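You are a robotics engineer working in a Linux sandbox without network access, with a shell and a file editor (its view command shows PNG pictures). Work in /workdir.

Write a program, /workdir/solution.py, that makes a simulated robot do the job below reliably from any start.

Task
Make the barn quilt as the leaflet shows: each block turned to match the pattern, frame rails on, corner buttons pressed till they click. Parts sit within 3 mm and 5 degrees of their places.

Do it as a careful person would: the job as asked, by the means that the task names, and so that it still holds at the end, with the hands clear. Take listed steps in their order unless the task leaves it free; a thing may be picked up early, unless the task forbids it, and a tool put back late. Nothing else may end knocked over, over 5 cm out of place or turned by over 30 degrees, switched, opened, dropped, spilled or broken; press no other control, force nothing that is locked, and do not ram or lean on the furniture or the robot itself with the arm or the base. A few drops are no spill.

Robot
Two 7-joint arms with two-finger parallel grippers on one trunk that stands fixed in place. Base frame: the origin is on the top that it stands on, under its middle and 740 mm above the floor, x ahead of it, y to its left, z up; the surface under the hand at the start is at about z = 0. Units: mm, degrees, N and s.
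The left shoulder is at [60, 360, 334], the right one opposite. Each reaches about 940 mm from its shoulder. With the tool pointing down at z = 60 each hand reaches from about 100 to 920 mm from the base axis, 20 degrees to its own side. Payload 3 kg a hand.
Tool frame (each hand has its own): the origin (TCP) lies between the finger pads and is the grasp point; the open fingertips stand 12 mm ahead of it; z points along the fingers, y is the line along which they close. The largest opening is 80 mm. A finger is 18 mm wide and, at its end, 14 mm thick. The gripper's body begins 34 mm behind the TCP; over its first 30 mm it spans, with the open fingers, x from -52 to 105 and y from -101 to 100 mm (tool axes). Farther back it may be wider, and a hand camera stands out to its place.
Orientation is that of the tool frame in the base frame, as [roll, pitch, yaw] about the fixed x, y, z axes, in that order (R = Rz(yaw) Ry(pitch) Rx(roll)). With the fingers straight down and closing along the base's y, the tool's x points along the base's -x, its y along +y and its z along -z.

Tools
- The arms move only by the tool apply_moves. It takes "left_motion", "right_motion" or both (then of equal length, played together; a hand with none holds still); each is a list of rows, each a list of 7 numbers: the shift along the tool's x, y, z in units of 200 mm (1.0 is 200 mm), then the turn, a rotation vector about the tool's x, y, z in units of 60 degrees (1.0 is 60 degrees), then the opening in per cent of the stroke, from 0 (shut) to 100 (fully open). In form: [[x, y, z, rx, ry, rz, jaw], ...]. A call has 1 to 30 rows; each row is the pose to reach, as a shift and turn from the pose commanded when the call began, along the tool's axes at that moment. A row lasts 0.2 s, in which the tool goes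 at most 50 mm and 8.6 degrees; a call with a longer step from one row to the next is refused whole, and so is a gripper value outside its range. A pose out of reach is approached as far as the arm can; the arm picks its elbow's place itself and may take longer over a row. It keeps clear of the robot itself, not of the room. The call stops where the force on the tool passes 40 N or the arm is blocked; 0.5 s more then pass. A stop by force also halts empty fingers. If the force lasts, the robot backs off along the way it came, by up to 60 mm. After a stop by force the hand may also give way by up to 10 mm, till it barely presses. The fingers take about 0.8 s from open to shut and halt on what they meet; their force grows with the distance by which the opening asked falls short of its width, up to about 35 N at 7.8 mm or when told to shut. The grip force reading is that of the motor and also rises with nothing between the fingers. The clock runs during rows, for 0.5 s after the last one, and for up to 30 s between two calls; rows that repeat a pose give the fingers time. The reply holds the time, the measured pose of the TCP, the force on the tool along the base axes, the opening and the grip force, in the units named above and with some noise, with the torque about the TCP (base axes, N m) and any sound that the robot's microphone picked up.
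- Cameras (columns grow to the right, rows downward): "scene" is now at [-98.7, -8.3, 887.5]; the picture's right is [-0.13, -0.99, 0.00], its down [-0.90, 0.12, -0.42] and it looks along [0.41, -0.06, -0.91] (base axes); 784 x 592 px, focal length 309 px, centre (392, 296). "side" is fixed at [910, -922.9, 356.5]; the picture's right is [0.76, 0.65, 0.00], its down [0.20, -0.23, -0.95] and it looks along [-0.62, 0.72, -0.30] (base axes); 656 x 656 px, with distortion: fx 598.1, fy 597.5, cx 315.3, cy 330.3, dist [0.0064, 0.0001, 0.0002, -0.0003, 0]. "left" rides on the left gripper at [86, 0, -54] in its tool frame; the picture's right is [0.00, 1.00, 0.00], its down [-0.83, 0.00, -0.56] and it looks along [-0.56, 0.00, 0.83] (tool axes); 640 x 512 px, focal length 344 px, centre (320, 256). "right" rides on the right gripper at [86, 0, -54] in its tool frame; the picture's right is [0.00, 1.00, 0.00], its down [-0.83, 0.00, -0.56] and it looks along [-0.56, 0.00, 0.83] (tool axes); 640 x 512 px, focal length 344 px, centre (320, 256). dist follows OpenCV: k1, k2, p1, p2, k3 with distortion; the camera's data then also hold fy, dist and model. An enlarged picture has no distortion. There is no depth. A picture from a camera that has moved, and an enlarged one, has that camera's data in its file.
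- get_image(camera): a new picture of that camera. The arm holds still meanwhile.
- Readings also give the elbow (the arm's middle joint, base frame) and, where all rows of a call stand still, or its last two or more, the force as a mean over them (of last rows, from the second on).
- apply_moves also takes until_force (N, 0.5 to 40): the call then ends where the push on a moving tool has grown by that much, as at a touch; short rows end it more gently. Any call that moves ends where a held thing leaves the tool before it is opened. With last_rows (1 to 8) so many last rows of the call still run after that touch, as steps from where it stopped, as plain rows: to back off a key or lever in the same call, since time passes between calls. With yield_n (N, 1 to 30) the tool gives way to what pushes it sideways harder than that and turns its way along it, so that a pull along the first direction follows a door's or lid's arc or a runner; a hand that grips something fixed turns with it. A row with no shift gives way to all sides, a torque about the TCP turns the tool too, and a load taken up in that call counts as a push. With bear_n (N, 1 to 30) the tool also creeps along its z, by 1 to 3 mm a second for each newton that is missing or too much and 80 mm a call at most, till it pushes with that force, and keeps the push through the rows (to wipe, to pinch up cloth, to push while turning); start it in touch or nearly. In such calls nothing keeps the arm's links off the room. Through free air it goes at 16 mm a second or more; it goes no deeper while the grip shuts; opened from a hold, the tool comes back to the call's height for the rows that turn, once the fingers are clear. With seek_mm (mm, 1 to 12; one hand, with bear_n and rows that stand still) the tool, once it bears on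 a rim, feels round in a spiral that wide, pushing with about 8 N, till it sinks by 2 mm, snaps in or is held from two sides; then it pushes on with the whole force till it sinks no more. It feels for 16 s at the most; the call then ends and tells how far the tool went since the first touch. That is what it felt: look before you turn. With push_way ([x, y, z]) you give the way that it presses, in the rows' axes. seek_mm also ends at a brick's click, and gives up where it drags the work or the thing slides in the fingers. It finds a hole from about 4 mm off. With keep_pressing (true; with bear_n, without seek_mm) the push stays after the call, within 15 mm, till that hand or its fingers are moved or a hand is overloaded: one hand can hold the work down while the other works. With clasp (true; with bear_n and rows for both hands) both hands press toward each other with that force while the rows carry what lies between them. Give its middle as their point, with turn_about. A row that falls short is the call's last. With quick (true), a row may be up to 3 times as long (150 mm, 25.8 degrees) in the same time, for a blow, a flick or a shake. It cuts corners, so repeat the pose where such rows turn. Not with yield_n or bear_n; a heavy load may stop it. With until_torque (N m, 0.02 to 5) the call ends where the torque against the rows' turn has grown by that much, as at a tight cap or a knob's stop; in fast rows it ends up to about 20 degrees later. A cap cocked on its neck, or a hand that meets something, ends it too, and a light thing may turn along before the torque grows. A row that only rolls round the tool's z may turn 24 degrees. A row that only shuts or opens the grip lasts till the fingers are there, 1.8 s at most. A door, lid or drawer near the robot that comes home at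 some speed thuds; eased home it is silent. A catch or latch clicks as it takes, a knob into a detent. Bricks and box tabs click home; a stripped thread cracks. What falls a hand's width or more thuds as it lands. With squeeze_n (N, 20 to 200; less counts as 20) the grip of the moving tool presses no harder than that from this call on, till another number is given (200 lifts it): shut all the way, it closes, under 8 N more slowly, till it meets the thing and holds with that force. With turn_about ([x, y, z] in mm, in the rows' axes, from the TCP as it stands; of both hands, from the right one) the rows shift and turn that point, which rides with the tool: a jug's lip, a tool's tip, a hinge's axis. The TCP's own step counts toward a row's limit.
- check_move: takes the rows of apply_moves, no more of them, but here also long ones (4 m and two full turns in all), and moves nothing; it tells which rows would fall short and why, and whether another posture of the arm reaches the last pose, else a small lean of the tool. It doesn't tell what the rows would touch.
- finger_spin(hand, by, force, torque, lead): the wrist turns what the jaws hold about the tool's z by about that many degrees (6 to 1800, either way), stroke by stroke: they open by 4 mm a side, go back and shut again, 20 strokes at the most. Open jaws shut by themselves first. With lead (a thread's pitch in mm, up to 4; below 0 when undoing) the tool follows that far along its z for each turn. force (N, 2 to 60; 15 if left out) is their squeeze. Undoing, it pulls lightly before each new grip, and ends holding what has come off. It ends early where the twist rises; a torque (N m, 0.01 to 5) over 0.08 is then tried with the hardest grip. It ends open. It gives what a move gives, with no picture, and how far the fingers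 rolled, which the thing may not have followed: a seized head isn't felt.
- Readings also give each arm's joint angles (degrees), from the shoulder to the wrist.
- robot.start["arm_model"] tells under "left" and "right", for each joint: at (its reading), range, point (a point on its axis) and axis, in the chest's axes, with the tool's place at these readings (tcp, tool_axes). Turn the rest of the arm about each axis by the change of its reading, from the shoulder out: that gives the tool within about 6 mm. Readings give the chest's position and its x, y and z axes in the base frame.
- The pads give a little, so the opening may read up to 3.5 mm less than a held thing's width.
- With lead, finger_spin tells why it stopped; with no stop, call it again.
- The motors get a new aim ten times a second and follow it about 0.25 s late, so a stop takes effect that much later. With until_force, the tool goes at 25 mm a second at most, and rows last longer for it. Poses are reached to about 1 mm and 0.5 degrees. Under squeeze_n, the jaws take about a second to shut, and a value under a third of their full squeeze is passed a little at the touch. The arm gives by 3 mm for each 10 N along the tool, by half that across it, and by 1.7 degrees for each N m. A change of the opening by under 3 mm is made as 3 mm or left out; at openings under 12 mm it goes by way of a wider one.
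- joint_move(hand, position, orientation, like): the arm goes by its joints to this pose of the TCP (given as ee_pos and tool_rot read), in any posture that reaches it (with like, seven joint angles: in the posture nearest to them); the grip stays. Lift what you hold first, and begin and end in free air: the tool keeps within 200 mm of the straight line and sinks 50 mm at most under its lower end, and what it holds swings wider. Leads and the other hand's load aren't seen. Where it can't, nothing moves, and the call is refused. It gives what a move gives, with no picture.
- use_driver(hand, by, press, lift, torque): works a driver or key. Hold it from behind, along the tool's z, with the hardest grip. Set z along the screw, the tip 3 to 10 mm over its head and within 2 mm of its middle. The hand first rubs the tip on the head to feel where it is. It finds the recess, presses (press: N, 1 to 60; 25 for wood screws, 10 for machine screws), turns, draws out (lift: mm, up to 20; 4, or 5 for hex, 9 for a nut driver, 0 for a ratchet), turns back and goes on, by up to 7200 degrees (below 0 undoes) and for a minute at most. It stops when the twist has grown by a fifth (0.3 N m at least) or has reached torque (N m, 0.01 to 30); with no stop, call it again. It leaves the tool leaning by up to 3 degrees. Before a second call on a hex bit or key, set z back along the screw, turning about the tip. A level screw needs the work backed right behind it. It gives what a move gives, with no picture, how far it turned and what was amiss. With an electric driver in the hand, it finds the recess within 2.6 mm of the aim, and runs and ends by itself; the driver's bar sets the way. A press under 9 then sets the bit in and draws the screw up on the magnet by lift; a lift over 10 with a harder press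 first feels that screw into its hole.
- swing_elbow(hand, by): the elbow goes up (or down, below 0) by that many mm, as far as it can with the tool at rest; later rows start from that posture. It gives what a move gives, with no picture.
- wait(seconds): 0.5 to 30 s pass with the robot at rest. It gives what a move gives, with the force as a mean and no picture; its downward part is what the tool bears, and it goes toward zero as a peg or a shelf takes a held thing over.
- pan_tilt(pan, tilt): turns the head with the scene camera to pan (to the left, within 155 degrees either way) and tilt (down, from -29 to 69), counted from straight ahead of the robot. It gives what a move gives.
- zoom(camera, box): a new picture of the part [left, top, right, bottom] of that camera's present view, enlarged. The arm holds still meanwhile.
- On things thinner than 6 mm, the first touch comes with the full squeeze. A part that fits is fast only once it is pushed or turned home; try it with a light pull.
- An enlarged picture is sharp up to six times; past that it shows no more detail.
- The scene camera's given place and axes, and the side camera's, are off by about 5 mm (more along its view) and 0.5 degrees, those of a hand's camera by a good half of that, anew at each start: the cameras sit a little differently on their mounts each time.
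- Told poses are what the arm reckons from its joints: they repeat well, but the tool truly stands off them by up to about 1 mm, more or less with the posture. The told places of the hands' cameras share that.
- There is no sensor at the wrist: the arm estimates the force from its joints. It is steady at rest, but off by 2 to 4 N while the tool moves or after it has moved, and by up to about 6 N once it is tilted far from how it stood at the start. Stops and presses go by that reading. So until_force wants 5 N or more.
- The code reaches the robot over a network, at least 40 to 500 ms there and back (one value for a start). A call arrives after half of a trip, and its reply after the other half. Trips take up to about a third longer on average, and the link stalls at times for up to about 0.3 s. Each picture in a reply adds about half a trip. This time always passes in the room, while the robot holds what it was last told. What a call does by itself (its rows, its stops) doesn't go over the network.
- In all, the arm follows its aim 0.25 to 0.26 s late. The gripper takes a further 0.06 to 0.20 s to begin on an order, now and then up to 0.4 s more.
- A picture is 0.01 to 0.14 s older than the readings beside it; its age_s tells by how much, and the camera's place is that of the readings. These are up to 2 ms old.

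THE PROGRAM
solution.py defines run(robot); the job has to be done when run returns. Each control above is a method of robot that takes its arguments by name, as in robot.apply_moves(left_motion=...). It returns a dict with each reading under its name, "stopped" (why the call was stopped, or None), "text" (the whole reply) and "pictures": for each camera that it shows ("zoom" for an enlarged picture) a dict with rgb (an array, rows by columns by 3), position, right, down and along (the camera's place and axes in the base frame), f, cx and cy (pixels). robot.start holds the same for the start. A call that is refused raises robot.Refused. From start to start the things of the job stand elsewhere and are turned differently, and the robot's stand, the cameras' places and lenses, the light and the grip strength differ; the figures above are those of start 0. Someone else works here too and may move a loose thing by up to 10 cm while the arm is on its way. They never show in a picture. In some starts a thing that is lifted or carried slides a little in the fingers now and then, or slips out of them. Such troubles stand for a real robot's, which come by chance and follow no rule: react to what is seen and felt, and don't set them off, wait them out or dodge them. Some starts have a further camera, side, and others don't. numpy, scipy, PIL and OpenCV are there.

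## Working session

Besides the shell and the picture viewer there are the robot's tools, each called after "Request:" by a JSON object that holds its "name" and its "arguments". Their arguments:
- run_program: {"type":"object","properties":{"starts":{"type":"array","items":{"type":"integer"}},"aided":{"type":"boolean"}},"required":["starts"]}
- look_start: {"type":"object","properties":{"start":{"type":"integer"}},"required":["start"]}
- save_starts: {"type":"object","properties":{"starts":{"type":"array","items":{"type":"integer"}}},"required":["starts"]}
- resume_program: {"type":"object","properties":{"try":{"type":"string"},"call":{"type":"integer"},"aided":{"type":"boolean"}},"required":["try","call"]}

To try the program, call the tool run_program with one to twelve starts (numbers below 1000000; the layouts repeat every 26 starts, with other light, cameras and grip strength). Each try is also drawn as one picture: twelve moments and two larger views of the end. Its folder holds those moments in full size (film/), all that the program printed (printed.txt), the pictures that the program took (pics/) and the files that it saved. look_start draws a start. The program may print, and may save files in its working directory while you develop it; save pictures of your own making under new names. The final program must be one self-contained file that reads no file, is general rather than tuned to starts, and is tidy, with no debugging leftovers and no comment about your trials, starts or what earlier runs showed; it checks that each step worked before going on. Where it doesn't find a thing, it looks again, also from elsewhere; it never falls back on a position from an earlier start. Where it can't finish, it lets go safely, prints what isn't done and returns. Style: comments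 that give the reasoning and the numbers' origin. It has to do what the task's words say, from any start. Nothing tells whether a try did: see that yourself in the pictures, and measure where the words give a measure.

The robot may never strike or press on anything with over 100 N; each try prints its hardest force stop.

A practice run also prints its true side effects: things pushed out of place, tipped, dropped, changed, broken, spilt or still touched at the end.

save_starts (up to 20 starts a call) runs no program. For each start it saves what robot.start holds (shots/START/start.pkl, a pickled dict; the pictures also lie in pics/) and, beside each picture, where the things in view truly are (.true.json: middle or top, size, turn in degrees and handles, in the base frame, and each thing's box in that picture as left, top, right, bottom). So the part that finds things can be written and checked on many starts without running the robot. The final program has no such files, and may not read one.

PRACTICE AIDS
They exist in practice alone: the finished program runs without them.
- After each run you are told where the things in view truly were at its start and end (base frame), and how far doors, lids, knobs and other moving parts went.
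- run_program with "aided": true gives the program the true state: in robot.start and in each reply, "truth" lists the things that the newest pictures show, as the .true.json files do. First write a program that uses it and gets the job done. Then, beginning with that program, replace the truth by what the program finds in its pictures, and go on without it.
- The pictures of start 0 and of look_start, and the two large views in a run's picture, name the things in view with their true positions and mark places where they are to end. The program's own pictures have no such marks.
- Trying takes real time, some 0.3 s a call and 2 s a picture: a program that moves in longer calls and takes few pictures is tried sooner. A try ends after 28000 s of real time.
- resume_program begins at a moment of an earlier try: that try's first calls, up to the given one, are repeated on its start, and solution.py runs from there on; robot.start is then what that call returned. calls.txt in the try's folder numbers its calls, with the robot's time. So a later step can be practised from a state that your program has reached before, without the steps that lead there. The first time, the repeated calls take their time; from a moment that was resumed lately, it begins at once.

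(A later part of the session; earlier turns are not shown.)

```bash
cd /workdir; cat src/a_base.py src/b_kit.py src/c_arm.py
```

```text
"""Assemble the barn quilt on its backing board, in the order of the leaflet.

The head camera gives a rough map of the table.  Each part is then measured with a hand camera,
taken by a grasp that a model of the arms finds reachable both where the part lies and at its
place, measured again in the fingers against the board, set down, pressed home and checked.
Lengths are in mm, angles in degrees, forces in N; poses are 4 x 4 matrices in the base frame.
"""
import copy
import itertools
import re

import cv2
import numpy as np
from scipy.spatial.transform import Rotation

RANDOM = np.random.default_rng(0)


class Setback(Exception):
    """A step did not work; the job looks again and goes on another way."""


# ---------------------------------------------------------------------------------- geometry

def pose(position=(0, 0, 0), rotation=None):
    T = np.eye(4)
    T[:3, 3] = position
    if rotation is not None:
        T[:3, :3] = rotation
    return T


def shift(x=0.0, y=0.0, z=0.0):
    return pose((x, y, z))


def turn(axis, degrees):
    """A turn about axis 0, 1 or 2 (x, y, z); an array of angles gives a stack of poses."""
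    angle = np.radians(degrees)
    i, j = (axis + 1) % 3, (axis + 2) % 3
    T = np.zeros(np.shape(angle) + (4, 4))
    T[..., axis, axis] = T[..., 3, 3] = 1
    T[..., i, i] = T[..., j, j] = np.cos(angle)
    T[..., j, i] = np.sin(angle)
    T[..., i, j] = -np.sin(angle)
    return T


def flat(x, y, yaw, z=0.0):
    """The pose of something that lies level."""
    return shift(x, y, z) @ turn(2, yaw)


def nudge(step):
    """The pose of a small step: three shifts, then a rotation vector in radians."""
    return pose(step[:3], Rotation.from_rotvec(step[3:]).as_matrix())


def step_of(T):
    return np.r_[T[:3, 3], Rotation.from_matrix(T[:3, :3]).as_rotvec()]


def inverse(T):
    return np.linalg.inv(T)


def apply(T, points):
    """Points (n x 3) carried by one pose or by a stack of them."""
    return points @ np.swapaxes(T[..., :3, :3], -1, -2) + T[..., None, :3, 3]


def yaw_of(T):
    return np.degrees(np.arctan2(T[..., 1, 0], T[..., 0, 0]))


def lean_of(T):
    return np.degrees(np.arccos(np.clip(T[2, 2], -1, 1)))


def wrap(angle, period=360.0):
    return (angle + period / 2) % period - period / 2


def gap(A, B):
    """How far apart two poses are over the table."""
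    return float(np.hypot(*(A[:2, 3] - B[:2, 3])))


def angle_between(A, B):
    return np.degrees(np.linalg.norm(step_of(inverse(A) @ B)[3:]))


def pose_distance(A, B):
    """One measure for shift and turn, in which 10 degrees count as 20 mm."""
    return np.linalg.norm((A - B)[..., :3, :] * [80, 80, 80, 1], axis=(-1, -2))


def levelled(T, z=0.0):
    return flat(*T[:2, 3], yaw_of(T), z)


def footprint(points):
    return cv2.convexHull(np.float32(points[:, :2]))


def overlap(points, others):
    """The area of the table that two convex solids both cover."""
    return cv2.intersectConvexConvex(footprint(points), footprint(others))[0]


def lattice(*axes):
    return np.array(list(itertools.product(*axes)), float)


def box_corners(half_x, half_y, *heights):
    return lattice((-half_x, half_x), (-half_y, half_y), heights)


def circle(radius, *heights, sides=20):
    angle = np.linspace(0, 2 * np.pi, sides, endpoint=False)
    return np.vstack([np.c_[radius * np.cos(angle), radius * np.sin(angle), np.full(sides, z)]
                      for z in heights])


# ----------------------------------------------------------------------------------- the kit

# The colour classes of pixels.  PALE wood and the BACKGROUND occur only in sketches of a model.
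TABLE, WHITE, WOOD, YELLOW, RED, BLUE, GREEN, UNSEEN, PALE, BACKGROUND = range(10)
NEW = UNSEEN + 1      # is added to the class of a pixel that no known thing accounts for

# Sizes are those of models fitted to close pictures of the kit.  Every thing has its origin in
# the middle of its underside.
BOARD_HALF, BOARD_TOP = 100.0, 12.0
STUD_HALF, STUD_TOP = 13.0, 24.0      # the ribs are as high; both end in a 2 mm chamfer
PITCH, FRAME = 50.0, 87.5             # from stud to stud; from the middle to the ribs and pins
QUILT_TOP = 32.0                      # seated blocks and rails, and the bare pins
QUARTERS = turn(2, np.arange(4) * 90.0)


class Kind:
    """A kind of part: its shape, its colours and the turns that leave it looking the same."""

    def __init__(self, name, colour, half, height, period, white_patch=None):
        self.name, self.colour, self.half, self.height = name, colour, np.array(half), height
        self.period, self.round = period, colour == WHITE
        # Rounded edges are taken as chamfers: 0.5 mm on blocks and rails, about 1 mm on buttons.
        if self.round:
            self.corners = np.r_[circle(half[0], 1.2, height - 2), circle(half[0] - 1.2, 0), circle(half[0] - 0.8, height)]
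        else:
            self.corners = np.r_[box_corners(*half, 0.5, height - 0.5), box_corners(*(self.half - 0.5), 0, height)]
        self.patch, self.pieces = None, [(self.corners, colour)]      # convex pieces in the order of painting
        if white_patch:
            self.patch = np.c_[np.array(white_patch) * self.half, np.full(len(white_patch), height)]
            self.pieces.append((self.patch, WHITE))
        self.top, self.top_colours = self._top_face()
        self.skin, self.normals = self._skin()
        self.foot = self._rim(0.0, -2.0)
        self.turns = turn(2, np.arange(0.0, 360, period))

    def nearest_turn(self, T, other):
        """Of the poses in which the part looks as it does at T, the one most like another pose."""
        spin = yaw_of(inverse(T) @ other)
        return T @ turn(2, spin if self.round else spin - wrap(spin, self.period))

    def _top_face(self):
        counts = (15, 3) if self.half[0] > 2 * self.half[1] else (6, 6)
        axes = [np.linspace(2.5 - h, h - 2.5, n) for h, n in zip(self.half, counts)]
        points = lattice(*axes, [self.height])
        if self.round:
            points = points[np.hypot(points[:, 0], points[:, 1]) < self.half[0] - 1.5]
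        points = points[np.abs(self._depth_in_patch(points)) > 2]
        return points, self.colours_at(points)

    def _depth_in_patch(self, points):
        if self.patch is None:
            return np.full(len(points), -np.inf)
        return np.array([cv2.pointPolygonTest(footprint(self.patch), tuple(p[:2]), True) for p in points])

    def colours_at(self, points):
        return np.where((self._depth_in_patch(points) > 0) & (points[:, 2] == self.height), WHITE, self.colour)

    def _skin(self):
        """Points about 10 mm apart on all faces, out to the edges, and outward normals as long as
        a quarter of their share of area."""
        half, points, normals = np.r_[self.half, self.height / 2], [], []
        spread = [np.linspace(0.6 / h - 1, 1 - 0.6 / h, 2 * max(int(h // 10) + 1, 2)) for h in half]
        for axis, side in itertools.product(range(3), (-1, 1)):
            face = lattice(*spread[:axis], [side], *spread[axis + 1:])
            outward = np.tile(side * np.eye(3)[axis], (len(face), 1))
            if self.round:      # the square is drawn in to a circle
                face[:, :2] *= (np.abs(face[:, :2]).max(1) / np.hypot(face[:, 0], face[:, 1]))[:, None]
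                outward = outward if axis == 2 else face * [1, 1, 0]
            points.append((face + [0, 0, 1]) * half)
            normals.append(outward * half.prod() / half[axis] / len(face))
        return np.vstack(points), np.vstack(normals)

    def _rim(self, z, grow):
        if self.round:
            return circle(self.half[0] + grow, z, sides=12)
        points = lattice(np.linspace(-1, 1, 7), np.linspace(-1, 1, 5), [0])
        points = points[np.abs(points).max(1) == 1]
        return points * [*(self.half + grow), 0] + [0, 0, z]


CENTRE = Kind("yellow block", YELLOW, (24.5, 24.5), 20.0, 90)
STRIPED = Kind("blue striped block", BLUE, (24.5, 24.5), 20.0, 360, [(0, -1), (1, -1), (1, 1), (0, 1)])
TRIANGLE = Kind("red triangle block", RED, (24.5, 24.5), 20.0, 360, [(1, -1), (1, 1), (-1, 1)])
RAIL = Kind("frame rail", GREEN, (74.5, 12.0), 20.0, 180)
BUTTON = Kind("corner button", WHITE, (12.1, 12.1), 31.0, 30)
STEPS = (CENTRE, STRIPED, TRIANGLE, RAIL, BUTTON)     # the leaflet's steps 2 to 6

# The places on the board.  The leaflet's view from above has the blue halves and the red
# corners toward the yellow block, so every white patch (+x, +y of its part) points outward.
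PLACES = {CENTRE: [shift(0, 0, BOARD_TOP)],
          STRIPED: list(QUARTERS @ shift(PITCH, 0, BOARD_TOP)),
          TRIANGLE: list(QUARTERS @ shift(PITCH, PITCH, BOARD_TOP)),
          RAIL: list(QUARTERS @ shift(0, FRAME, BOARD_TOP)),
          BUTTON: list(QUARTERS @ shift(FRAME, FRAME, BOARD_TOP))}


def chamfered(half_x, half_y):
    return np.r_[box_corners(half_x, half_y, STUD_TOP - 2), box_corners(half_x - 2, half_y - 2, STUD_TOP)]


# What stands on the bare board at each kind of place: its pale head, in the frame of the part.
PEGS = {CENTRE: chamfered(STUD_HALF, STUD_HALF), STRIPED: chamfered(STUD_HALF, STUD_HALF),
        TRIANGLE: chamfered(STUD_HALF, STUD_HALF), RAIL: chamfered(50, 4),
        BUTTON: np.r_[circle(3.5, QUILT_TOP - 1, sides=10), circle(2.6, QUILT_TOP, sides=10)]}
PEGS = {kind: corners - [0, 0, BOARD_TOP] for kind, corners in PEGS.items()}
SLAB = box_corners(BOARD_HALF, BOARD_HALF, 0, BOARD_TOP)
BOARD_FACE = lattice(*[np.linspace(-94, 94, 9)] * 2, [BOARD_TOP])


class Part:
    """A loose part; blur is the size in mm of a pixel of the picture that it was measured in."""

    def __init__(self, kind, T, blur=0.0):
        self.kind, self.T, self.blur = kind, T, blur

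    def corners(self):
        return apply(self.T, self.kind.corners)

    def meets(self, other):
        return gap(self.T, other.T) < 150 and overlap(self.corners(), other.corners()) > 120

    def astray(self):
        """Whether it lies any other way than flat on the table with its top up."""
        return apply(self.T, self.kind.foot)[:, 2].max() > 5

    def toppled(self):
        return lean_of(self.T) > 45

    def upper_side(self):
        """The direction in its own frame, as a yaw, of the side that a toppled part turns up."""
        side = np.degrees(np.arctan2(self.T[2, 1], self.T[2, 0]))
        return side if self.kind.round else side - wrap(side, 90)

    def stance(self):
        """A frame on the face that is underneath, with z up and y across the part where the
        fingers can span it, and the part's half sizes in that frame."""
        tip = turn(1, 90 * round(lean_of(self.T) / 90))
        side = turn(2, self.upper_side() if 45 < lean_of(self.T) < 135 else 0)
        half = np.r_[self.kind.half, self.kind.height / 2] @ np.abs(tip if self.kind.round else side @ tip)[:3, :3]
        if half[1] > STROKE / 2:
            tip, half = tip @ turn(2, 90), half[[1, 0, 2]]
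        return shift(z=self.kind.height / 2) @ side @ tip @ shift(z=-half[2]), half

    def rests(self):
        """Attitudes, standing on z = 0, in which to set it down, each with a cost.  The hand can
        turn it by a quarter at the most; let go within 30 degrees of a face, it falls onto that."""
        if not self.toppled():
            return [(np.eye(4), 0)]
        upside_down = lean_of(self.T) > 135
        attitudes = [(turn(1, -short - 90 * upside_down) @ turn(2, -side), short / 6) for short in (0, 15, 28)
                     for side in ((0, 180) if upside_down else (self.upper_side(),))]
        return [(shift(z=-apply(T, self.kind.corners)[:, 2].min()) @ T, cost) for T, cost in attitudes]


class Place:
    def __init__(self, kind, on_board):
        self.kind, self.on_board, self.filled = kind, on_board, False
        self.pressed_again = False


class Board:
    def __init__(self, T):
        self.T = T
        self.places = [Place(kind, T) for kind in STEPS for T in PLACES[kind]]

    def open_places(self, kind=None):
        return [p for p in self.places if not p.filled and kind in (None, p.kind)]

    def place_under(self, part):
        """The open place that a part has dropped into, fully or in part; or None.  Its corners
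        may be 5 mm off over the table, since its neighbours hide much of its outline."""
        for place in self.open_places(part.kind):
            seat = part.kind.nearest_turn(self.T @ place.on_board, part.T)
            if np.abs(apply(seat, part.kind.corners) - part.corners())[:, :2].max() < 5 and part.T[2, 3] < STUD_TOP:
                return place
        return None

    def seated(self):
        return [Part(place.kind, self.T @ place.on_board) for place in self.places if place.filled]

    def solids(self):
        """The convex pieces of the board as it is now, in its own frame."""
        return [SLAB] + [apply(p.on_board, p.kind.corners if p.filled else PEGS[p.kind]) for p in self.places]

    def pieces(self, view):
        """Convex pieces with their colours, in the order in which to paint them for a view.
        The upright sides of the pegs are too dark against the board to give an edge."""
        eye, sides, tops = apply(inverse(self.T), view.T[None, :3, 3])[0], [], []
        for place in sorted(self.places, key=lambda place: -gap(place.on_board, shift(*eye))):
            kind, T = place.kind, place.on_board
            if not place.filled:
                peg = [(apply(T, np.r_[PEGS[kind], PEGS[kind] * [1, 1, 0]]), UNSEEN), (apply(T, PEGS[kind]), PALE)]
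                sides += peg
                tops += peg[1:] * kind.round
            else:
                sides.append((apply(T, kind.corners), kind.colour))
                top = kind.corners[kind.corners[:, 2] + BOARD_TOP > QUILT_TOP - 1] if not kind.round else np.r_[
                    kind.corners[kind.corners[:, 2] > 20], circle(kind.half[0], QUILT_TOP - BOARD_TOP)]
                tops += [(apply(T, top), kind.colour)] + [(apply(T, points), colour) for points, colour in kind.pieces[1:]]
        return [(SLAB, WOOD)] + sides + sorted(tops, key=lambda piece: piece[0][:, 2].max() > QUILT_TOP + 1)


# ---------------------------------------------------------------------------------- the arms

# Both arms are Franka arms: its published link table (a, d, alpha) and joint ranges.
SHOULDERS = {"left": np.array([60.0, 360.0]), "right": np.array([60.0, -360.0])}
OTHER = {"left": "right", "right": "left"}
LINKS = np.array([turn(0, alpha) @ shift(a, 0, d) for a, d, alpha in (
    (0, 333, 0), (0, 0, -90), (0, 316, 90), (82.5, 0, 90), (-82.5, 384, -90), (0, 0, 90), (88, 0, 90))])
FLANGE_TO_TCP = {"left": shift(z=207) @ turn(2, 225), "right": shift(z=207) @ turn(2, 135)}
LOWEST = np.array([-164.0, -99, -164, -174, -164, 1, -164]) + 2.5      # 2.5 degrees to spare
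HIGHEST = np.array([164.0, 99, 164, -6, 164, 213, 164]) - 2.5
# How the robot counts the same joints: mirrored on the left, with other zeros at the wrist.
SIGNS = {"left": np.array([-1, 1, -1, -1, -1, -1, -1]), "right": np.array([1, 1, 1, -1, 1, -1, 1])}
ZEROS = {"left": np.array([0, 0, 0, 0, 0, 180, -45]), "right": np.array([0, 0, 0, 0, 0, 180, 45])}
FINGERS_DOWN = turn(1, 180)

# Spheres (x, y, z, radius) that fill the links as the cameras show them; 8 is the tool frame.
BALLS = {
    0: [(0, 0, 25, 73), (0, 0, 85, 63), (0, 0, 130, 57), (-80, 35, 30, 66), (-80, -35, 30, 66), (-55, 0, 70, 62)],
    1: [(0, 0, -170, 56), (0, -10, -125, 56), (0, -35, -80, 56), (0, -62, -40, 56), (0, -75, 0, 57), (0, -30, 0, 57)],
    2: [(0, 0, 30, 57), (0, 0, 75, 57), (0, -40, 62, 56), (0, -80, 35, 56), (0, -125, 10, 56), (0, -170, 0, 56)],
    3: [(0, 0, -100, 56), (20, 15, -65, 56), (50, 35, -35, 56), (82.5, 56, 0, 57), (82.5, 25, 0, 57)],
    4: [(0, 0, 25, 57), (0, 0, 56, 57), (-32, 35, 35, 56), (-62, 65, 15, 56), (-82.5, 100, 0, 56)],
    5: [(0, 0, -230, 56), (0, 15, -190, 52), (0, 45, -150, 42), (0, 72, -110, 34), (0, 85, -70, 34),
        (0, 85, -35, 38), (0, 80, 0, 48), (0, 40, 0, 46)],
    6: [(0, 0, 10, 48), (45, 5, 10, 46), (88, 35, 0, 48), (88, -10, 0, 46)],
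    7: [(0, 0, 78, 46)],
    8: [(92, 0, -62, 22), (70, 0, -85, 10), (50, 0, -100, 10), (-40, 0, -62, 20), (55, 0, -122, 24)]
    + [(0, y, z, 31) for y in (-72, -36, 0, 36, 72) for z in (-62, -92)]}
BALL_LINK = np.concatenate([[link] * len(balls) for link, balls in BALLS.items()])
BALL_CENTRE, BALL_RADIUS = np.hsplit(np.vstack(list(BALLS.values())), [3])
BALL_RADIUS = BALL_RADIUS[:, 0]
CAMERA_BALL = int(np.argmax(BALL_LINK == 8))
# The edges of the gripper's body, of the box on its back and of the camera that face the table.
HAND_UNDERSIDE = np.r_[lattice((-20, 20), np.linspace(-100, 100, 11), [-34]),
                       lattice((-31, 31), np.linspace(-100, 100, 11), [-55]),
                       lattice([-53], (-18, 0, 18), (-44, -62, -80)),
                       lattice((80, 106), (-16, 0, 16), (-42, -62))]
STROKE, FINGERTIP, FINGER_HALF, FINGER_THICK = 80.0, 12.0, 9.0, 14.0
CAMERA = shift(86, 0, -54) @ turn(1, -34.2) @ turn(2, 90)


def finger_points(opening):
    """Points on both fingers; behind its pad a finger flares out by 16 mm."""
    pad = lattice((-FINGER_HALF, 0, FINGER_HALF), (0, FINGER_THICK / 2, FINGER_THICK), (FINGERTIP, 4, -6))
    one = np.r_[pad, lattice((-11, 11), (14, 30), [-30])] + [0, opening / 2, 0]
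    return np.r_[one, one * [1, -1, 1]]


def hand_points(opening):
    """The fingers and, with 3 mm to spare, the underside of the gripper."""
    return np.r_[finger_points(opening), HAND_UNDERSIDE + [0, 0, 3]]


def tool_pose(position, yaw, tilt=0.0):
    """Fingers down with the camera opposite to yaw; a tilt above 0 lifts the camera."""
    return shift(*position) @ turn(2, yaw) @ FINGERS_DOWN @ turn(1, tilt)


def heading(T):
    """The yaw of a tool pose, from its closing line, which stays level in any tilt."""
    return np.degrees(np.arctan2(-T[..., 0, 1], T[..., 1, 1]))


def link_frames(hand, q):
    """The frames of the base, the seven links and the tool for postures q (... x 7)."""
    joints = LINKS @ turn(2, q)
    frames = np.empty(np.shape(q)[:-1] + (9, 4, 4))
    frames[..., 0, :, :] = shift(*SHOULDERS[hand], 1)
    for i in range(7):
        frames[..., i + 1, :, :] = frames[..., i, :, :] @ joints[..., i, :, :]
    frames[..., 8, :, :] = frames[..., 7, :, :] @ FLANGE_TO_TCP[hand]
    return frames


def tool_at(hand, q):
    return link_frames(hand, q)[..., 8, :, :]


def ball_centres(frames):
    return np.concatenate([apply(frames[..., link, :, :], BALL_CENTRE[BALL_LINK == link]) for link in BALLS], -2)


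def apart(hand, q, other):
    """How far any bit of the arm is from where it is in another posture.  The joint angles
    don't tell: with the upper arm upright, the first and third joints stand in for each other."""
    first, second = ball_centres(link_frames(hand, np.array([q, other])))[:, BALL_LINK >= 3]
    return np.linalg.norm(first - second, axis=1).max()


def reach(hand, q, goals, rounds, lowest=LOWEST, highest=HIGHEST):
    """Postures near q (n x 7) for the goal poses, by least joint motion as the robot's own
    control does it, and whether they get there.  A radian counts as 200 mm."""
    q = np.array(q, float)
    busy = np.arange(len(q))
    for remaining in range(rounds, -1, -1):
        frames = link_frames(hand, q[busy])
        tool, goal = frames[:, 8], goals[busy]
        twist = np.cross(tool[:, :3, :3], goal[:, :3, :3], axis=1).sum(2) / 2
        error = np.c_[goal[:, :3, 3] - tool[:, :3, 3], 200 * twist]
        size = np.linalg.norm(error, axis=1)
        off = (size > 0.7) | ((tool[:, :3, :3] * goal[:, :3, :3]).sum((1, 2)) < 0)
        busy, frames, error, size = busy[off], frames[off], error[off], size[off]
        if not len(busy) or not remaining:
            break
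        error *= np.minimum(1, 120 / np.maximum(size, 1))[:, None]
        axes = frames[:, 1:8, :3, 2]
        J = np.concatenate([np.cross(axes, frames[:, 8:, :3, 3] - frames[:, 1:8, :3, 3]), 200 * axes], 2)
        for _ in range(2):      # the second pass leaves out the joints that are at a stop
            pull = np.linalg.solve(np.swapaxes(J, 1, 2) @ J + 100 * np.eye(6), error[..., None])
            step = np.degrees((J @ pull)[..., 0])
            stuck = ((q[busy] <= lowest) & (step < 0)) | ((q[busy] >= highest) & (step > 0))
            if not stuck.any():
                break
            J[stuck] = 0
        q[busy] = np.clip(q[busy] + step, lowest, highest)
    arrived = np.ones(len(q), bool)
    arrived[busy] = False
    return q, arrived


def first_guess(hand, goals, swing):
    """An elbow-up posture toward each goal, with the elbow swung aside by about so much."""
    wrist = goals[:, :2, 3] - 207 * goals[:, :2, 2] - SHOULDERS[hand]
    azimuth = np.degrees(np.arctan2(wrist[:, 1], wrist[:, 0]))
    stretch = np.clip((np.hypot(*wrist.T) - 300) / 500, 0, 1)
    q = np.zeros((len(goals), 7))
    q[:, 0], q[:, 1], q[:, 2] = azimuth - swing, 15 + 45 * stretch, 0.8 * swing
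    q[:, 3], q[:, 4], q[:, 5] = -160 + 100 * stretch, -swing, 165 - 50 * stretch
    q = np.clip(q, LOWEST, HIGHEST)
    flange = link_frames(hand, q)[:, 8]
    along_x = (goals[:, :3, 0] * flange[:, :3, 0]).sum(1) + (goals[:, :3, 1] * flange[:, :3, 1]).sum(1)
    along_y = (goals[:, :3, 0] * flange[:, :3, 1]).sum(1) - (goals[:, :3, 1] * flange[:, :3, 0]).sum(1)
    q[:, 6] = np.degrees(np.arctan2(along_y, along_x))
    return np.clip(q, LOWEST, HIGHEST)


def between(A, B, stride=40.0, angle=8.0):
    """Poses on the straight way from A to B, B included."""
    step = step_of(inverse(A) @ B)
    count = max(1, np.linalg.norm(step[:3]) / stride, np.degrees(np.linalg.norm(step[3:])) / angle)
    count = int(np.ceil(count))
    return [A @ nudge(step * k / count) for k in range(1, count + 1)]


def along(start, waypoints, stride=40.0):
    return [T for A, B in zip([start] + list(waypoints), waypoints) for T in between(A, B, stride)]
```

```bash
cd /workdir; cat src/e_room.py src/f_plan.py
```

```text
# ---------------------------------------------------------------------------------- the room

# The leaflet is an A3 sheet leaning back at 62 degrees on a foot; its frame has the origin in
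# the middle of the lower edge and x toward the wall.
LEAFLET_HALF, LEAFLET_BACK, LEAFLET_TOP, LEAFLET_FOOT = 210.0, 140.0, 270.0, 195.0
SLOPE = np.array([LEAFLET_BACK, 0, LEAFLET_TOP])
LEAFLET_SOLID = np.vstack([lattice([0], np.linspace(-LEAFLET_HALF, LEAFLET_HALF, 9), [0]) + share * edge
                           for share in np.linspace(0, 1, 7) for edge in (SLOPE, np.array([LEAFLET_FOOT, 0, 0]))])
# The head's mast as the cameras show it: a round foot, a plate across it and a leaning pole.
MAST_FOOT_RADIUS, MAST_FOOT_TOP = 50.0, 42.0
PLATE_MIDDLE, PLATE_HALF = np.array([-14.0, 0, 92]), np.array([86.0, 28, 10])
POLE_FOOT, POLE_AXIS, POLE_RADIUS = np.array([11.0, 0, 0]), np.array([-0.158, 0, 0.987]), 18.0
# The robot keeps its hands out of a cylinder of this radius and height round each arm's base.
BASE_RADIUS, BASE_TOP = 112.0, 158.0
BASE_PLATE_RADIUS = 102.0      # the white plate under each arm


def outside(*distances):
    """The distance from a solid, given those from its faces, which stand square to each other."""
    return np.sqrt(sum(np.maximum(d, 0) ** 2 for d in distances)) + np.minimum(np.max(distances, 0), 0)


def ball_gaps(points, centres, radii):
    """How far each point is from the nearest of the balls."""
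    squares = (points ** 2).sum(-1)[..., None] - 2 * points @ np.swapaxes(centres, -1, -2) + (centres ** 2).sum(-1)[..., None, :]
    return (np.sqrt(np.maximum(squares, 0)) - radii).min(-1)


def hide_robot(view, postures, own=None):
    """Hide the mast and the arms; of the hand that carries the camera only the fingers show."""
    view.hide(circle(MAST_FOOT_RADIUS + 5, 0, MAST_FOOT_TOP + 5))
    view.hide(circle(40, MAST_FOOT_TOP, 105))
    view.hide(PLATE_MIDDLE + lattice(*[(-1, 1)] * 3) * (PLATE_HALF + 5))
    pole = POLE_FOOT + np.arange(100, 790, 25)[:, None] * POLE_AXIS
    view.hide((pole[:, None] + circle(POLE_RADIUS + 5, 0, sides=8)).reshape(-1, 3))
    for hand, q in postures.items():
        view.hide(circle(BASE_PLATE_RADIUS, 0, 15) + [*SHOULDERS[hand], 0])
        frames = link_frames(hand, q)
        shown = BALL_LINK < (5 if hand == own else 9)
        view.hide_balls(ball_centres(frames)[shown], BALL_RADIUS[shown] + 6)
        if hand != own:
            view.hide(apply(frames[8], finger_points(STROKE + 10)))


def hide_fingers(view, opening):
    """Hide the camera's own fingers, with 1.5 mm to spare and more while its mount is in doubt."""
    spare = 1.5 if view.camera.calibrated else 6.0
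    tool = view.told @ inverse(CAMERA)
    pad = lattice((-FINGER_HALF - spare, FINGER_HALF + spare), (-spare - 1.5, FINGER_THICK + spare), (FINGERTIP + spare, -10))
    root = np.r_[pad[pad[:, 2] < 0] * [1, 1, 0.3], lattice((-11 - spare, 13 + spare), (5 - spare, 40 + spare), (-30, -45))]
    for side, piece in itertools.product((1, -1), (pad, root)):
        view.hide(apply(tool, (piece + [0, opening / 2, 0]) * [1, side, 1]))


class Room:
    """The things that stay: the table, the wall behind it, the leaflet and other clutter."""

    def __init__(self, view):
        self.eye = view.T[:3, 3]
        self.table, self.half = self.find_table(view)
        self.leaflet = self.find_leaflet(view)
        self.clutter = np.zeros((0, 3))

    def find_clutter(self, view):
        """With the kit hidden in the view: what covers the table both at its surface and 50 mm
        up is some tall thing.  It is kept as the middles of a layer of balls."""
        nodes, tall = grid_over(self.area(25), 8.0)
        for z in (0, 50):
            other = ~np.isin(view.labels_at(nodes + [0, 0, z]), (TABLE, UNSEEN))
            tall &= cv2.blur(np.float32(other), (5, 5)) > 0.55
        self.clutter = nodes[::3, ::3][opened(tall, 4)[::3, ::3] > 0] + [0, 0, 70]

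    def area(self, margin=0.0):
        return apply(self.table, box_corners(*(self.half - margin), 0))[:, :2]

    @staticmethod
    def find_table(view):
        """The rectangle round the table's colour that lies along most of its visible border.
        Its x axis points across it, to the wall."""
        nodes, _ = grid_over(np.array([(-700, -1100), (1200, 1000)]), 6.0)
        labels = view.labels_at(nodes)
        _, patches, sizes, _ = cv2.connectedComponentsWithStats(opened(labels == TABLE, 5))
        table = (patches > 0) & (sizes[patches, cv2.CC_STAT_AREA] > 300)
        if table.sum() < 5000:
            raise Setback("the table is not to be seen")
        rim = table & (cv2.erode(np.uint8(table), np.ones((3, 3))) == 0)
        true_edge = cv2.dilate(np.uint8((labels != TABLE) & (labels != UNSEEN)), np.ones((3, 3)))[rim] > 0
        yaws = np.arange(-45, 45, 0.5)
        turned = apply(turn(2, -yaws), nodes[rim])[..., :2]
        low, high = turned.min(1, keepdims=True), turned.max(1, keepdims=True)
        k = np.exp(-np.minimum(turned - low, high - turned).min(2) / 8)[:, true_edge].sum(1).argmax()
        middle, half = (low + high)[k, 0] / 2, (high - low)[k, 0] / 2
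        T = turn(2, yaws[k]) @ shift(*middle)
        return (T, half) if half[0] < half[1] else (T @ turn(2, -np.copysign(90, yaws[k])), half[::-1])

    def find_leaflet(self, view):
        """The sheet's white border with table beside it and below it; it stands near the wall."""
        across = np.linspace(-1, 1, 15)[:, None] * [0, LEAFLET_HALF - 7, 0]
        sides = np.vstack([share * SLOPE + [[0, -1, 0], [0, 1, 0]] * np.array(LEAFLET_HALF) for share in np.linspace(0.05, 0.5, 8)])
        border = np.r_[across + 0.035 * SLOPE, sides * [1, 0.97, 1]]
        beside = np.r_[across - [9, 0, 0], sides * [1, 1.04, 1]]
        table = np.r_[votes(len(border), white=1.0, table=-1.0), votes(len(beside), white=-0.5, table=1.0)]
        wall = self.half[0]
        centres = apply(self.table, lattice(np.arange(wall - 380, wall - 120, 9), np.arange(-350, 350, 12), [0]))
        yaws = yaw_of(self.table) + np.arange(-24, 25, 3.0)
        for _ in range(2):      # a coarse and a fine search; the fine one takes the middle of the best
            scores, best = best_turns(view, np.r_[border, beside], table, centres, yaws)
            top = scores >= scores.max() - 0.01
            found = flat(*centres[top, :2].mean(0), best[top].mean())
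            centres = apply(found, lattice(np.arange(-12, 13, 2), np.arange(-21, 22, 3), [0]))
            yaws = yaw_of(found) + np.arange(-3, 3.1, 0.5)
        if scores.max() < 0.3:
            raise Setback("the leaflet is not to be seen")
        return found

    def clearance(self, points):
        """How far points are from these things and the mast, beyond a margin for each of them
        that covers the doubt of its place."""
        x, y, z = np.moveaxis(points, -1, 0)
        wall = self.half[0] - (points - self.table[:3, 3]) @ self.table[:3, 0] - 30
        u, v, _ = np.moveaxis((points - self.leaflet[:3, 3]) @ self.leaflet[:3, :3], -1, 0)
        front = np.maximum((z * LEAFLET_BACK - u * LEAFLET_TOP) / np.linalg.norm(SLOPE), z - LEAFLET_TOP)
        leaflet = outside(front, np.abs(v) - LEAFLET_HALF) - 15
        foot = outside(np.hypot(x, y) - MAST_FOOT_RADIUS, z - MAST_FOOT_TOP) - 3
        plate = outside(*np.moveaxis(np.abs(points - PLATE_MIDDLE) - PLATE_HALF, -1, 0)) - 4
        pole = np.hypot(y, (points - POLE_FOOT) @ np.cross(POLE_AXIS, [0, 1, 0])) - POLE_RADIUS - 16
        gaps = [wall, leaflet, foot, plate, pole]
        if len(self.clutter):
            gaps.append(ball_gaps(points, self.clutter, 60.0))
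        return np.min(gaps, 0)


# ------------------------------------------------------------------------------------ motion

HOVER = 30.0          # this far above a grasp the fingertips clear even an upright button
FREE_AIR = 55.0       # moves by the joints keep the whole hand above this height
MOVING, WRIST = BALL_LINK >= 2, BALL_LINK >= 6
SHOULDER, LIMB = (BALL_LINK >= 1) & (BALL_LINK <= 3), (BALL_LINK >= 3) & (BALL_LINK <= 7)
BASE_CENTRES = np.vstack([BALL_CENTRE[BALL_LINK == 0] + [*at, 0] for at in SHOULDERS.values()])
BASE_RADII = np.tile(BALL_RADIUS[BALL_LINK == 0], 2)
# The robot's own check lets the hand camera come 14 mm nearer to a base than its ball would.
KEPT_OFF = (BALL_RADIUS - 14 * (np.arange(len(BALL_RADIUS)) == CAMERA_BALL))[WRIST]
AJAR = 30.0           # the opening of an empty hand on its way
EMPTY_HAND, EMPTY_FINGERS = hand_points(AJAR), finger_points(AJAR)[::4]
JOINT_EFFORT = np.array([1, 1, 1, 1, 0.6, 0.6, 0.3])


def effort(q, other):
    """How far apart postures are, in degrees; the joints of the wrist move less of the arm."""
    return np.linalg.norm((q - other) * JOINT_EFFORT, axis=-1)


class Ground:
    """The heights of what lies on the table, on a 1 mm grid; each thing is grown by 2 mm."""
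    CORNER, SIZE = np.array([-800, -1200]), np.array([2100, 2400])

    def __init__(self, solids):
        self.heights, self.top = np.zeros(self.SIZE, np.uint8), 0
        for points in sorted(solids, key=lambda points: points[:, 2].max()):
            hull = cv2.convexHull(self.cells(points)[:, ::-1].copy())
            self.top = int(round(points[:, 2].max()))
            cv2.fillConvexPoly(self.heights, hull, self.top)
            cv2.polylines(self.heights, [hull], True, self.top, 3)

    def cells(self, points):
        return np.clip(np.rint(points[..., :2] - self.CORNER), 0, self.SIZE - 1).astype(np.int32)

    def over(self, points):
        i, j = np.moveaxis(self.cells(points), -1, 0)
        return points[..., 2] - self.heights[i, j]

    def headroom(self, T, points):
        """How far the lowest of the points stays above the ground, at each of the poses T."""
        return self.over(apply(T, points)).min(-1)


class Motion:
    """Where one arm can go while the other stands in a given posture.  A load is a set of points
    in the tool frame: the fingers and what they hold."""

    def __init__(self, hand, room, other_posture, refused):
        self.hand, self.room, self.refused = hand, room, refused
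        frames = link_frames(OTHER[hand], other_posture)
        self.other = np.r_[ball_centres(frames), [frames[8, :3, 3]]], np.r_[BALL_RADIUS, 50]

    def gaps(self, q, load):
        """What is left of each margin in postures q; the margins cover the model's errors."""
        frames = link_frames(self.hand, q)
        balls, tool = ball_centres(frames), frames[..., 8, :, :]
        moving, wrist, load = balls[..., MOVING, :], balls[..., WRIST, :], apply(tool, load)
        gaps = [np.minimum(self.room.clearance(moving), ball_gaps(moving, *self.other) - 18) - BALL_RADIUS[MOVING],
                ball_gaps(wrist, balls[..., SHOULDER, :], BALL_RADIUS[SHOULDER]) - BALL_RADIUS[WRIST] - 12,
                balls[..., LIMB, 2] - BALL_RADIUS[LIMB] - 45,
                np.minimum(self.room.clearance(load), ball_gaps(load, BASE_CENTRES, BASE_RADII) - 3)]
        for at in SHOULDERS.values():
            gaps.append(outside(np.linalg.norm(wrist[..., :2] - at, axis=-1) - BASE_RADIUS, wrist[..., 2] - BASE_TOP) - KEPT_OFF)
        gaps += [pose_distance(tool, T)[..., None] - 20 for T in self.refused]
        return np.concatenate(gaps, -1)

    def awkwardness(self, q, load):
        """Grows to 3 at a margin or a joint's stop, and with a twisted forearm: there the robot's
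        control parts from this model.  It is infinite past a margin."""
        clearance, slack = self.gaps(q, load).min(-1), np.minimum(q - LOWEST, HIGHEST - q).min(-1)
        cost = np.maximum(15 - clearance, 0) / 5 + np.maximum(6 - slack, 0) / 2 + np.maximum(np.abs(q[..., 4]) - 75, 0) / 15
        return np.where(clearance > 0, cost, np.inf)

    def settle(self, guesses, goals, load):
        """The postures that guesses lead to at goal poses, and their awkwardness."""
        q, arrived = reach(self.hand, guesses, goals, 25)
        return q, np.where(arrived, self.awkwardness(q, load), np.inf)

    def solve(self, goals, load):
        """The same without guesses; the elbow is swung aside only where that helps much."""
        postures, costs = np.zeros((len(goals), 7)), np.full(len(goals), np.inf)
        for swing in (0, 45, -45):
            todo = np.flatnonzero(costs > 3)
            if len(todo):
                q, cost = self.settle(first_guess(self.hand, goals[todo], swing), goals[todo], load)
                better = cost + abs(swing) / 30 < costs[todo]
                postures[todo[better]], costs[todo[better]] = q[better], cost[better] + abs(swing) / 30
        return postures, costs

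    def descend(self, guesses, ends, load):
        """Settle at the height of a carry over each end pose, then down at it."""
        above, high_cost = self.settle(guesses, shift(z=30) @ ends, load)
        q, cost = self.settle(above, ends, load)
        return q, np.maximum(cost, high_cost)

    def follow(self, q, paths, load):
        """The first of these paths of poses that the arm can follow from posture q, and its
        posture at the end; or None.  Where it starts inside a margin, it may go no deeper; a
        joint that starts at its stop may use what was to spare there."""
        least = np.minimum(self.gaps(q, load) - 2, 0)
        lowest, highest = LOWEST - 2.5 * (q < LOWEST + 1), HIGHEST + 2.5 * (q > HIGHEST - 1)
        length = max(map(len, paths))
        poses = np.array([path + path[-1:] * (length - len(path)) for path in paths])
        alive, postures = np.arange(len(paths)), np.tile(q, (len(paths), 1))
        for k in range(length):
            moved, arrived = reach(self.hand, postures, poses[alive, k], 6, lowest, highest)
            good = arrived & (np.abs(moved - postures).max(1) < 25) & (self.gaps(moved, load) > least).all(1)
            alive, postures = alive[good], moved[good]
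            if not len(alive):
                return None
        return paths[alive[0]], postures[0]

    def polar(self, T):
        x, y = np.moveaxis(T[..., :2, 3] - SHOULDERS[self.hand], -1, 0)
        return np.hypot(x, y), np.degrees(np.arctan2(y, x))

    def way_out(self, q, T, load, lift=HOVER):
        """From a pose near the table straight up by lift, then into free air, slanting off where
        the way up is barred."""
        outward, hover = turn(2, self.polar(T)[1])[:3, :3], shift(z=lift) @ T
        ends = [(0, 0, 70), (50, 0, 50), (100, 0, 35), (-70, 0, 35), (0, 70, 35), (0, -70, 35)]
        return self.follow(q, [along(T, [hover, shift(*outward @ end) @ hover]) for end in ends], load)

    def swung(self, q, A, B):
        """Postures q at poses A, turned by the first and last joints to face poses B.  The last
        joint's range is under a full turn, which decides the way round."""
        q, sweep = q.copy(), self.polar(B)[1] - self.polar(A)[1]
        q[..., 0] += sweep
        q[..., 6] = wrap(q[..., 6] + sweep - heading(B) + heading(A))
        return q

    def arc(self, A, toward, spin):
        """From pose A round the arm's axis to above another pose; the wrist turns by spin."""
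        (r0, a0), (r1, a1) = self.polar(A), self.polar(toward)
        count = int(max(np.hypot(r1 - r0, np.radians(a1 - a0) * max(r0, r1)) / 38, abs(a1 - a0 + spin) / 7.5)) + 1
        share = np.arange(1, count + 1) / count
        poses = turn(2, share * (a1 - a0 + spin)) @ pose((0, 0, A[2, 3]), A[:3, :3])
        azimuth = turn(2, a0 + share * (a1 - a0))
        poses[:, :2, 3] = SHOULDERS[self.hand] + (r0 + share * (r1 - r0))[:, None] * azimuth[:, :2, 0]
        return list(poses)

    def carry(self, q, start, A, B, end, load):
        """Up from start to A, level to B and down to end: directly, or else with the turn of the
        wrist made at some point in the open.  Gives what follow gives."""
        spin = q[6] - self.swung(q, A, B)[6]
        middle = (A[:3, 3] + B[:3, 3]) / 2
        vias = [shift(*middle + offset) for offset in lattice(*[(0, 130, -130, 260, -260)] * 2, [0])]
        vias = sorted((V for V in vias if 260 < self.polar(V)[0] < 680), key=lambda V: gap(A, V) + gap(V, B))
        detours = []
        for via in vias[:10]:
            way = self.arc(A, via, 0)
            way += self.arc(way[-1], via, spin)
            detours.append(way + self.arc(way[-1], B, 0))
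        for ways in ([self.arc(A, B, spin)], detours):
            found = ways and self.follow(q, [between(start, A) + way + along(way[-1], [B, end]) for way in ways], load)
            if found:
                return found
        return None

    def in_free_air(self, q):
        """The gaps of postures for a move by the joints with an empty hand."""
        lowest = apply(tool_at(self.hand, q), EMPTY_HAND)[..., 2].min(-1, keepdims=True)
        return np.concatenate([self.gaps(q, EMPTY_FINGERS), lowest - FREE_AIR], -1)

    def passable(self, A, B, least):
        """Which of the straight moves of the joints from postures A to B keep the least gaps."""
        clear = np.ones(len(A), bool)
        for stride in (20, 3):      # degrees; the coarse pass sorts out most at little cost
            if clear.any():
                start, step = A[clear, None], (B - A)[clear, None]
                shares = np.linspace(0, 1, 3 + int((np.abs(step) * JOINT_EFFORT).max() / stride))
                clear[clear] = (self.in_free_air(start + shares[:, None] * step) > least).all((1, 2))
        return clear

    def stops_between(self, start, goal):
        """Free postures that mix the joints of two others; most have the arm pulled in or up."""
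        stops = start + RANDOM.uniform(-0.1, 1.1, (600, 7)) * (goal - start)
        stops[:, :2] += RANDOM.normal((0, -10), (25, 12), (600, 2))
        stops[150:, [1, 3]] = RANDOM.uniform((-70, -165), (25, -25), (450, 2))
        stops[150:, [2, 4]] *= RANDOM.uniform(0, 1, (450, 1))
        stops[150:, 5] = np.maximum(stops[150:, 1] - stops[150:, 3], 50)
        stops = np.clip(stops, LOWEST, HIGHEST)
        return RANDOM.permutation(stops[self.in_free_air(stops).min(1) > 12])[:200]

    def route(self, start, goal):
        """Postures that lead from start to goal by straight moves of the joints, or None.
        Trees of such moves grow from both ends over a set of stops until they share one."""
        least = np.minimum(self.in_free_air(np.array([start, goal])).min(0) - 2, 0)
        if self.passable(start[None], goal[None], least)[0]:
            return [goal]
        nodes = np.r_[[start, goal], self.stops_between(start, goal)]
        untried = [effort(nodes[:, None], nodes) for _ in range(2)]
        trees = [{0: [0]}, {1: [1]}]      # each stop of a tree with the way to it
        for _ in range(8):
            for tree, efforts in zip(trees, untried):
                inner, outer = np.array(list(tree)), np.setdiff1d(range(len(nodes)), list(tree))
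                nearest = inner[efforts[np.ix_(outer, inner)].argmin(1)]
                efforts[outer, nearest] = np.inf
                clear = self.passable(nodes[nearest], nodes[outer], least)
                tree.update({k: tree[j] + [k] for j, k in zip(nearest[clear], outer[clear])})
            ways = [nodes[trees[0][k] + trees[1][k][-2::-1]] for k in trees[0].keys() & trees[1].keys()]
            if ways:
                return list(min(ways, key=lambda way: (effort(way[:-1], way[1:]) + 40).sum())[1:])
        return None

    def viewpoints(self, target, distance, tilts=(10, 30)):
        """Postures that show a point a little above the middle of the picture, where the fingers
        don't cover it, with the yaw of each; the least awkward and the first tilt come first."""
        poses = np.array([tool_pose((0, 0, 0), yaw, tilt) for tilt in tilts for yaw in range(0, 360, 20)])
        poses[:, :3, 3] = target - apply(poses @ CAMERA, distance * np.array([[0, -0.1, 1]]))[:, 0]
        postures, costs = self.solve(poses, EMPTY_FINGERS)
        costs += np.arange(len(poses)) // 18 / 2
        costs[apply(poses, EMPTY_HAND)[..., 2].min(1) < FREE_AIR + 15] = np.inf
        return [(postures[k], heading(poses[k])) for k in np.argsort(costs, kind="stable") if costs[k] < np.inf]


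# ------------------------------------------------------------------------------------ grasps

def grasp_pose(x, y, tip_height, yaw, tilt):
    """The tool over a point with the lowest corner of its fingers at a given height."""
    drop = FINGERTIP * np.cos(np.radians(tilt)) + FINGER_HALF * abs(np.sin(np.radians(tilt)))
    return tool_pose((x, y, tip_height + drop), yaw, tilt)


def part_grasps(part, aside):
    """Tool poses in a part's frame, each with a cost that grows with its oddness.

    On the board a finger ends up over a neighbour, so the depth of the grip is how far the part
    must drop when let go.  With 11.5 mm it is already between its neighbours, and it can still
    slide some way in the fingers.  A lying button is gripped below its widest line.
    To set a part aside, odder grasps will do."""
    frame, half = part.stance()
    square = abs(half[0] - half[1]) < 1
    disc = square and part.kind.round
    depth = 19.0 if part.toppled() else 14.0 if disc else 11.5
    offsets = [0] if disc else [0, 0.43, -0.43] + [0.22, -0.22] * (part.kind is RAIL) + [0.72, -0.72] * aside
    tilts = {0: 0, 15: 1, -12: 2, 30: 3, **({42: 5, 52: 7, -26: 7} if aside else {})}
    for yaw, offset, tilt, shallow in itertools.product(range(0, 360, 30 if disc else 90 if square else 180), offsets, tilts, (0, 4.5)):
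        x, y, _ = turn(2, yaw)[:3, 0] * offset * half[0]
        grasp = grasp_pose(x, y, 2 * half[2] - depth + shallow, yaw, tilt)
        if not (np.abs(apply(grasp, HAND_UNDERSIDE) - [0, 0, half[2]]) < half + 4).all(1).any():
            yield frame @ grasp, tilts[tilt] + 4 * abs(offset) + 1.2 * shallow


def stud_grasps():
    """The board is slid by a stud, best by the middle one; the fingertips stay 2 mm above it."""
    for x, y, yaw, tilt in itertools.product(*[(0, PITCH, -PITCH)] * 2, range(0, 360, 90), (0, 15, 30)):
        yield grasp_pose(x, y, BOARD_TOP + 2, yaw, tilt), tilt / 15 + np.hypot(x, y) / 20


def release_lift(ground, tools, width):
    """How far above these poses the hand must stop so that it can open 2 mm above the ground."""
    return np.maximum(2 - np.minimum(*(ground.headroom(tools, hand_points(width + k)) for k in (0, 10))), 0)


class Plan:
    """How one hand takes a thing of some width and where it brings it.  grasp is the tool in the
    thing's frame, entry the posture in free air from which the hand comes down, and way the poses
    with the thing."""

    def __init__(self, hand, thing, width, grasp, opening, entry, way, goal, place=None):
        self.hand, self.thing, self.width, self.grasp, self.opening = hand, thing, width, grasp, opening
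        self.entry, self.way, self.goal, self.place = entry, way, goal, place
        self.abandoned = False      # once set, one try has been made to bring the thing elsewhere


def picks(motion, ground, T, width, grasps, plays=(20, 12, 7)):
    """Those grasps of a thing at T that have room and reach: (cost, grasp, opening, posture)."""
    poses, costs = (np.array(column) for column in zip(*grasps))
    fits = np.array([ground.headroom(T @ poses, hand_points(width + play)) > 0.5 for play in plays])
    keep = np.flatnonzero(fits.any(0))
    postures, awkward = motion.solve(T @ poses[keep], finger_points(width + plays[0])[::2])
    narrow = fits.argmax(0)
    return [(costs[k] + extra + 2 * narrow[k], poses[k], width + plays[narrow[k]], q)
            for k, q, extra in zip(keep, postures, awkward) if extra < np.inf]


def carry_way(motion, ground, q, part, width, grasp, goal):
    """The way of a part to its release over goal, and the last posture; or None.  It is carried
    just above the tallest thing on the table, so that a slip is a short fall."""
    height = max(ground.top, QUILT_TOP) + 18
    start, end = part.T @ grasp, goal @ grasp
    A, B = (shift(z=height - apply(T, part.kind.corners)[:, 2].min()) @ T @ grasp for T in (part.T, goal))
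    lift = shift(z=release_lift(ground, end, width))
    load = np.r_[finger_points(width + 10)[::2], apply(inverse(grasp), part.kind.foot)]
    return motion.carry(q, start, A, lift @ B if part.toppled() else B, lift @ end, load)


def plan_transfer(motion, ground, parts, goals, aside, posture, worst):
    """The simplest way to bring one of these like parts to one of the goals, which are
    (pose, cost, place), for an arm that now stands in a given posture; or None.  At the goal
    the arm's awkwardness may not pass worst."""
    width, grasps = 2 * parts[0].stance()[1][1], list(part_grasps(parts[0], aside))
    fingers, tool, takes = finger_points(width + 10)[::2], tool_at(motion.hand, posture), []
    for part in parts:
        for cost, grasp, opening, q in picks(motion, ground, part.T, width, grasps):
            there = gap(part.T @ grasp, tool) < 110 and angle_between(part.T @ grasp, tool) < 6      # no reason to leave
            takes.append((cost + effort(q, posture) / 100 - 1.5 * there, grasp, q, part, opening))
    if not takes:
        return None
    take_costs, take_grasps, take_postures = (np.array(column) for column in list(zip(*takes))[:3])
    goal_poses, goal_costs = (np.array(column) for column in list(zip(*goals))[:2])
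    ends = goal_poses[None] @ take_grasps[:, None]
    lifts = np.array([release_lift(ground, row, width) for row in ends])
    ends[..., 2, 3] += lifts
    costs = take_costs[:, None] + goal_costs + lifts / (1.5 if aside else 6)
    costs[lifts > (60 if parts[0].toppled() else 0.5 if aside else 14.5)] = np.inf
    order, tries = np.argsort(costs, axis=None)[:min(6000, np.isfinite(costs).sum())], 0
    for first in range(0, len(order), 400):
        i, j = np.unravel_index(order[first:first + 400], costs.shape)
        guesses = motion.swung(take_postures[i], tool_at(motion.hand, take_postures[i]), ends[i, j])
        postures, awkward = motion.descend(np.clip(guesses, LOWEST, HIGHEST), ends[i, j], fingers)
        total = np.where(awkward <= worst, costs[i, j] + awkward + effort(postures, take_postures[i]) / 100, np.inf)
        for k in np.argsort(total)[:min(12, np.isfinite(total).sum())]:
            (_, grasp, q, part, opening), (goal, _, place) = takes[i[k]], goals[j[k]]
            entry = motion.way_out(q, part.T @ grasp, finger_points(opening)[::2])
            way = entry and carry_way(motion, ground, q, part, width, grasp, goal)
            if way and motion.awkwardness(way[1], fingers) <= worst and motion.way_out(way[1], way[0][-1], fingers):
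                return Plan(motion.hand, part, width, grasp, opening, entry[1], way[0], goal, place)
            tries += 1
        if tries > 60:
            break
    return None


def serves(motion, T, places):
    """Whether the arm has an easy grasp for each of these places of a board at T."""
    for kind in reversed(STEPS):      # the outer places are the first to be out of reach
        wanted = [place.on_board for place in places if place.kind is kind]
        easy = np.array([grasp for grasp, cost in part_grasps(Part(kind, T), False) if cost < 3.1])
        if wanted:
            ends = (shift(z=10) @ T @ np.array(wanted)[:, None] @ easy).reshape(-1, 4, 4)
            _, costs = motion.descend(first_guess(motion.hand, ends, 0), ends, finger_points(2 * kind.half[1] + 10)[::2])
            if (costs.reshape(len(wanted), -1).min(1) > 2).any():
                return False
    return True


def plan_slide(motion, ground, board, goal):
    """How to slide the bare board to a goal by one of its studs; or None.  The studs stand 24 mm
    apart, which leaves a finger 5 mm on each side."""
    takes = picks(motion, ground, board.T, 2 * STUD_HALF, stud_grasps(), plays=(10,))
    for _, grasp, opening, q in sorted(takes, key=lambda take: take[0])[:15]:
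        load = finger_points(opening)[::2]
        entry = motion.way_out(q, board.T @ grasp, load)
        way = entry and motion.follow(q, [[T @ grasp for T in between(board.T, goal, 15, 4)]], load)
        if way and motion.way_out(way[1], way[0][-1], load):
            return Plan(motion.hand, board, 2 * STUD_HALF, grasp, opening, entry[1], way[0], goal)
    return None
```

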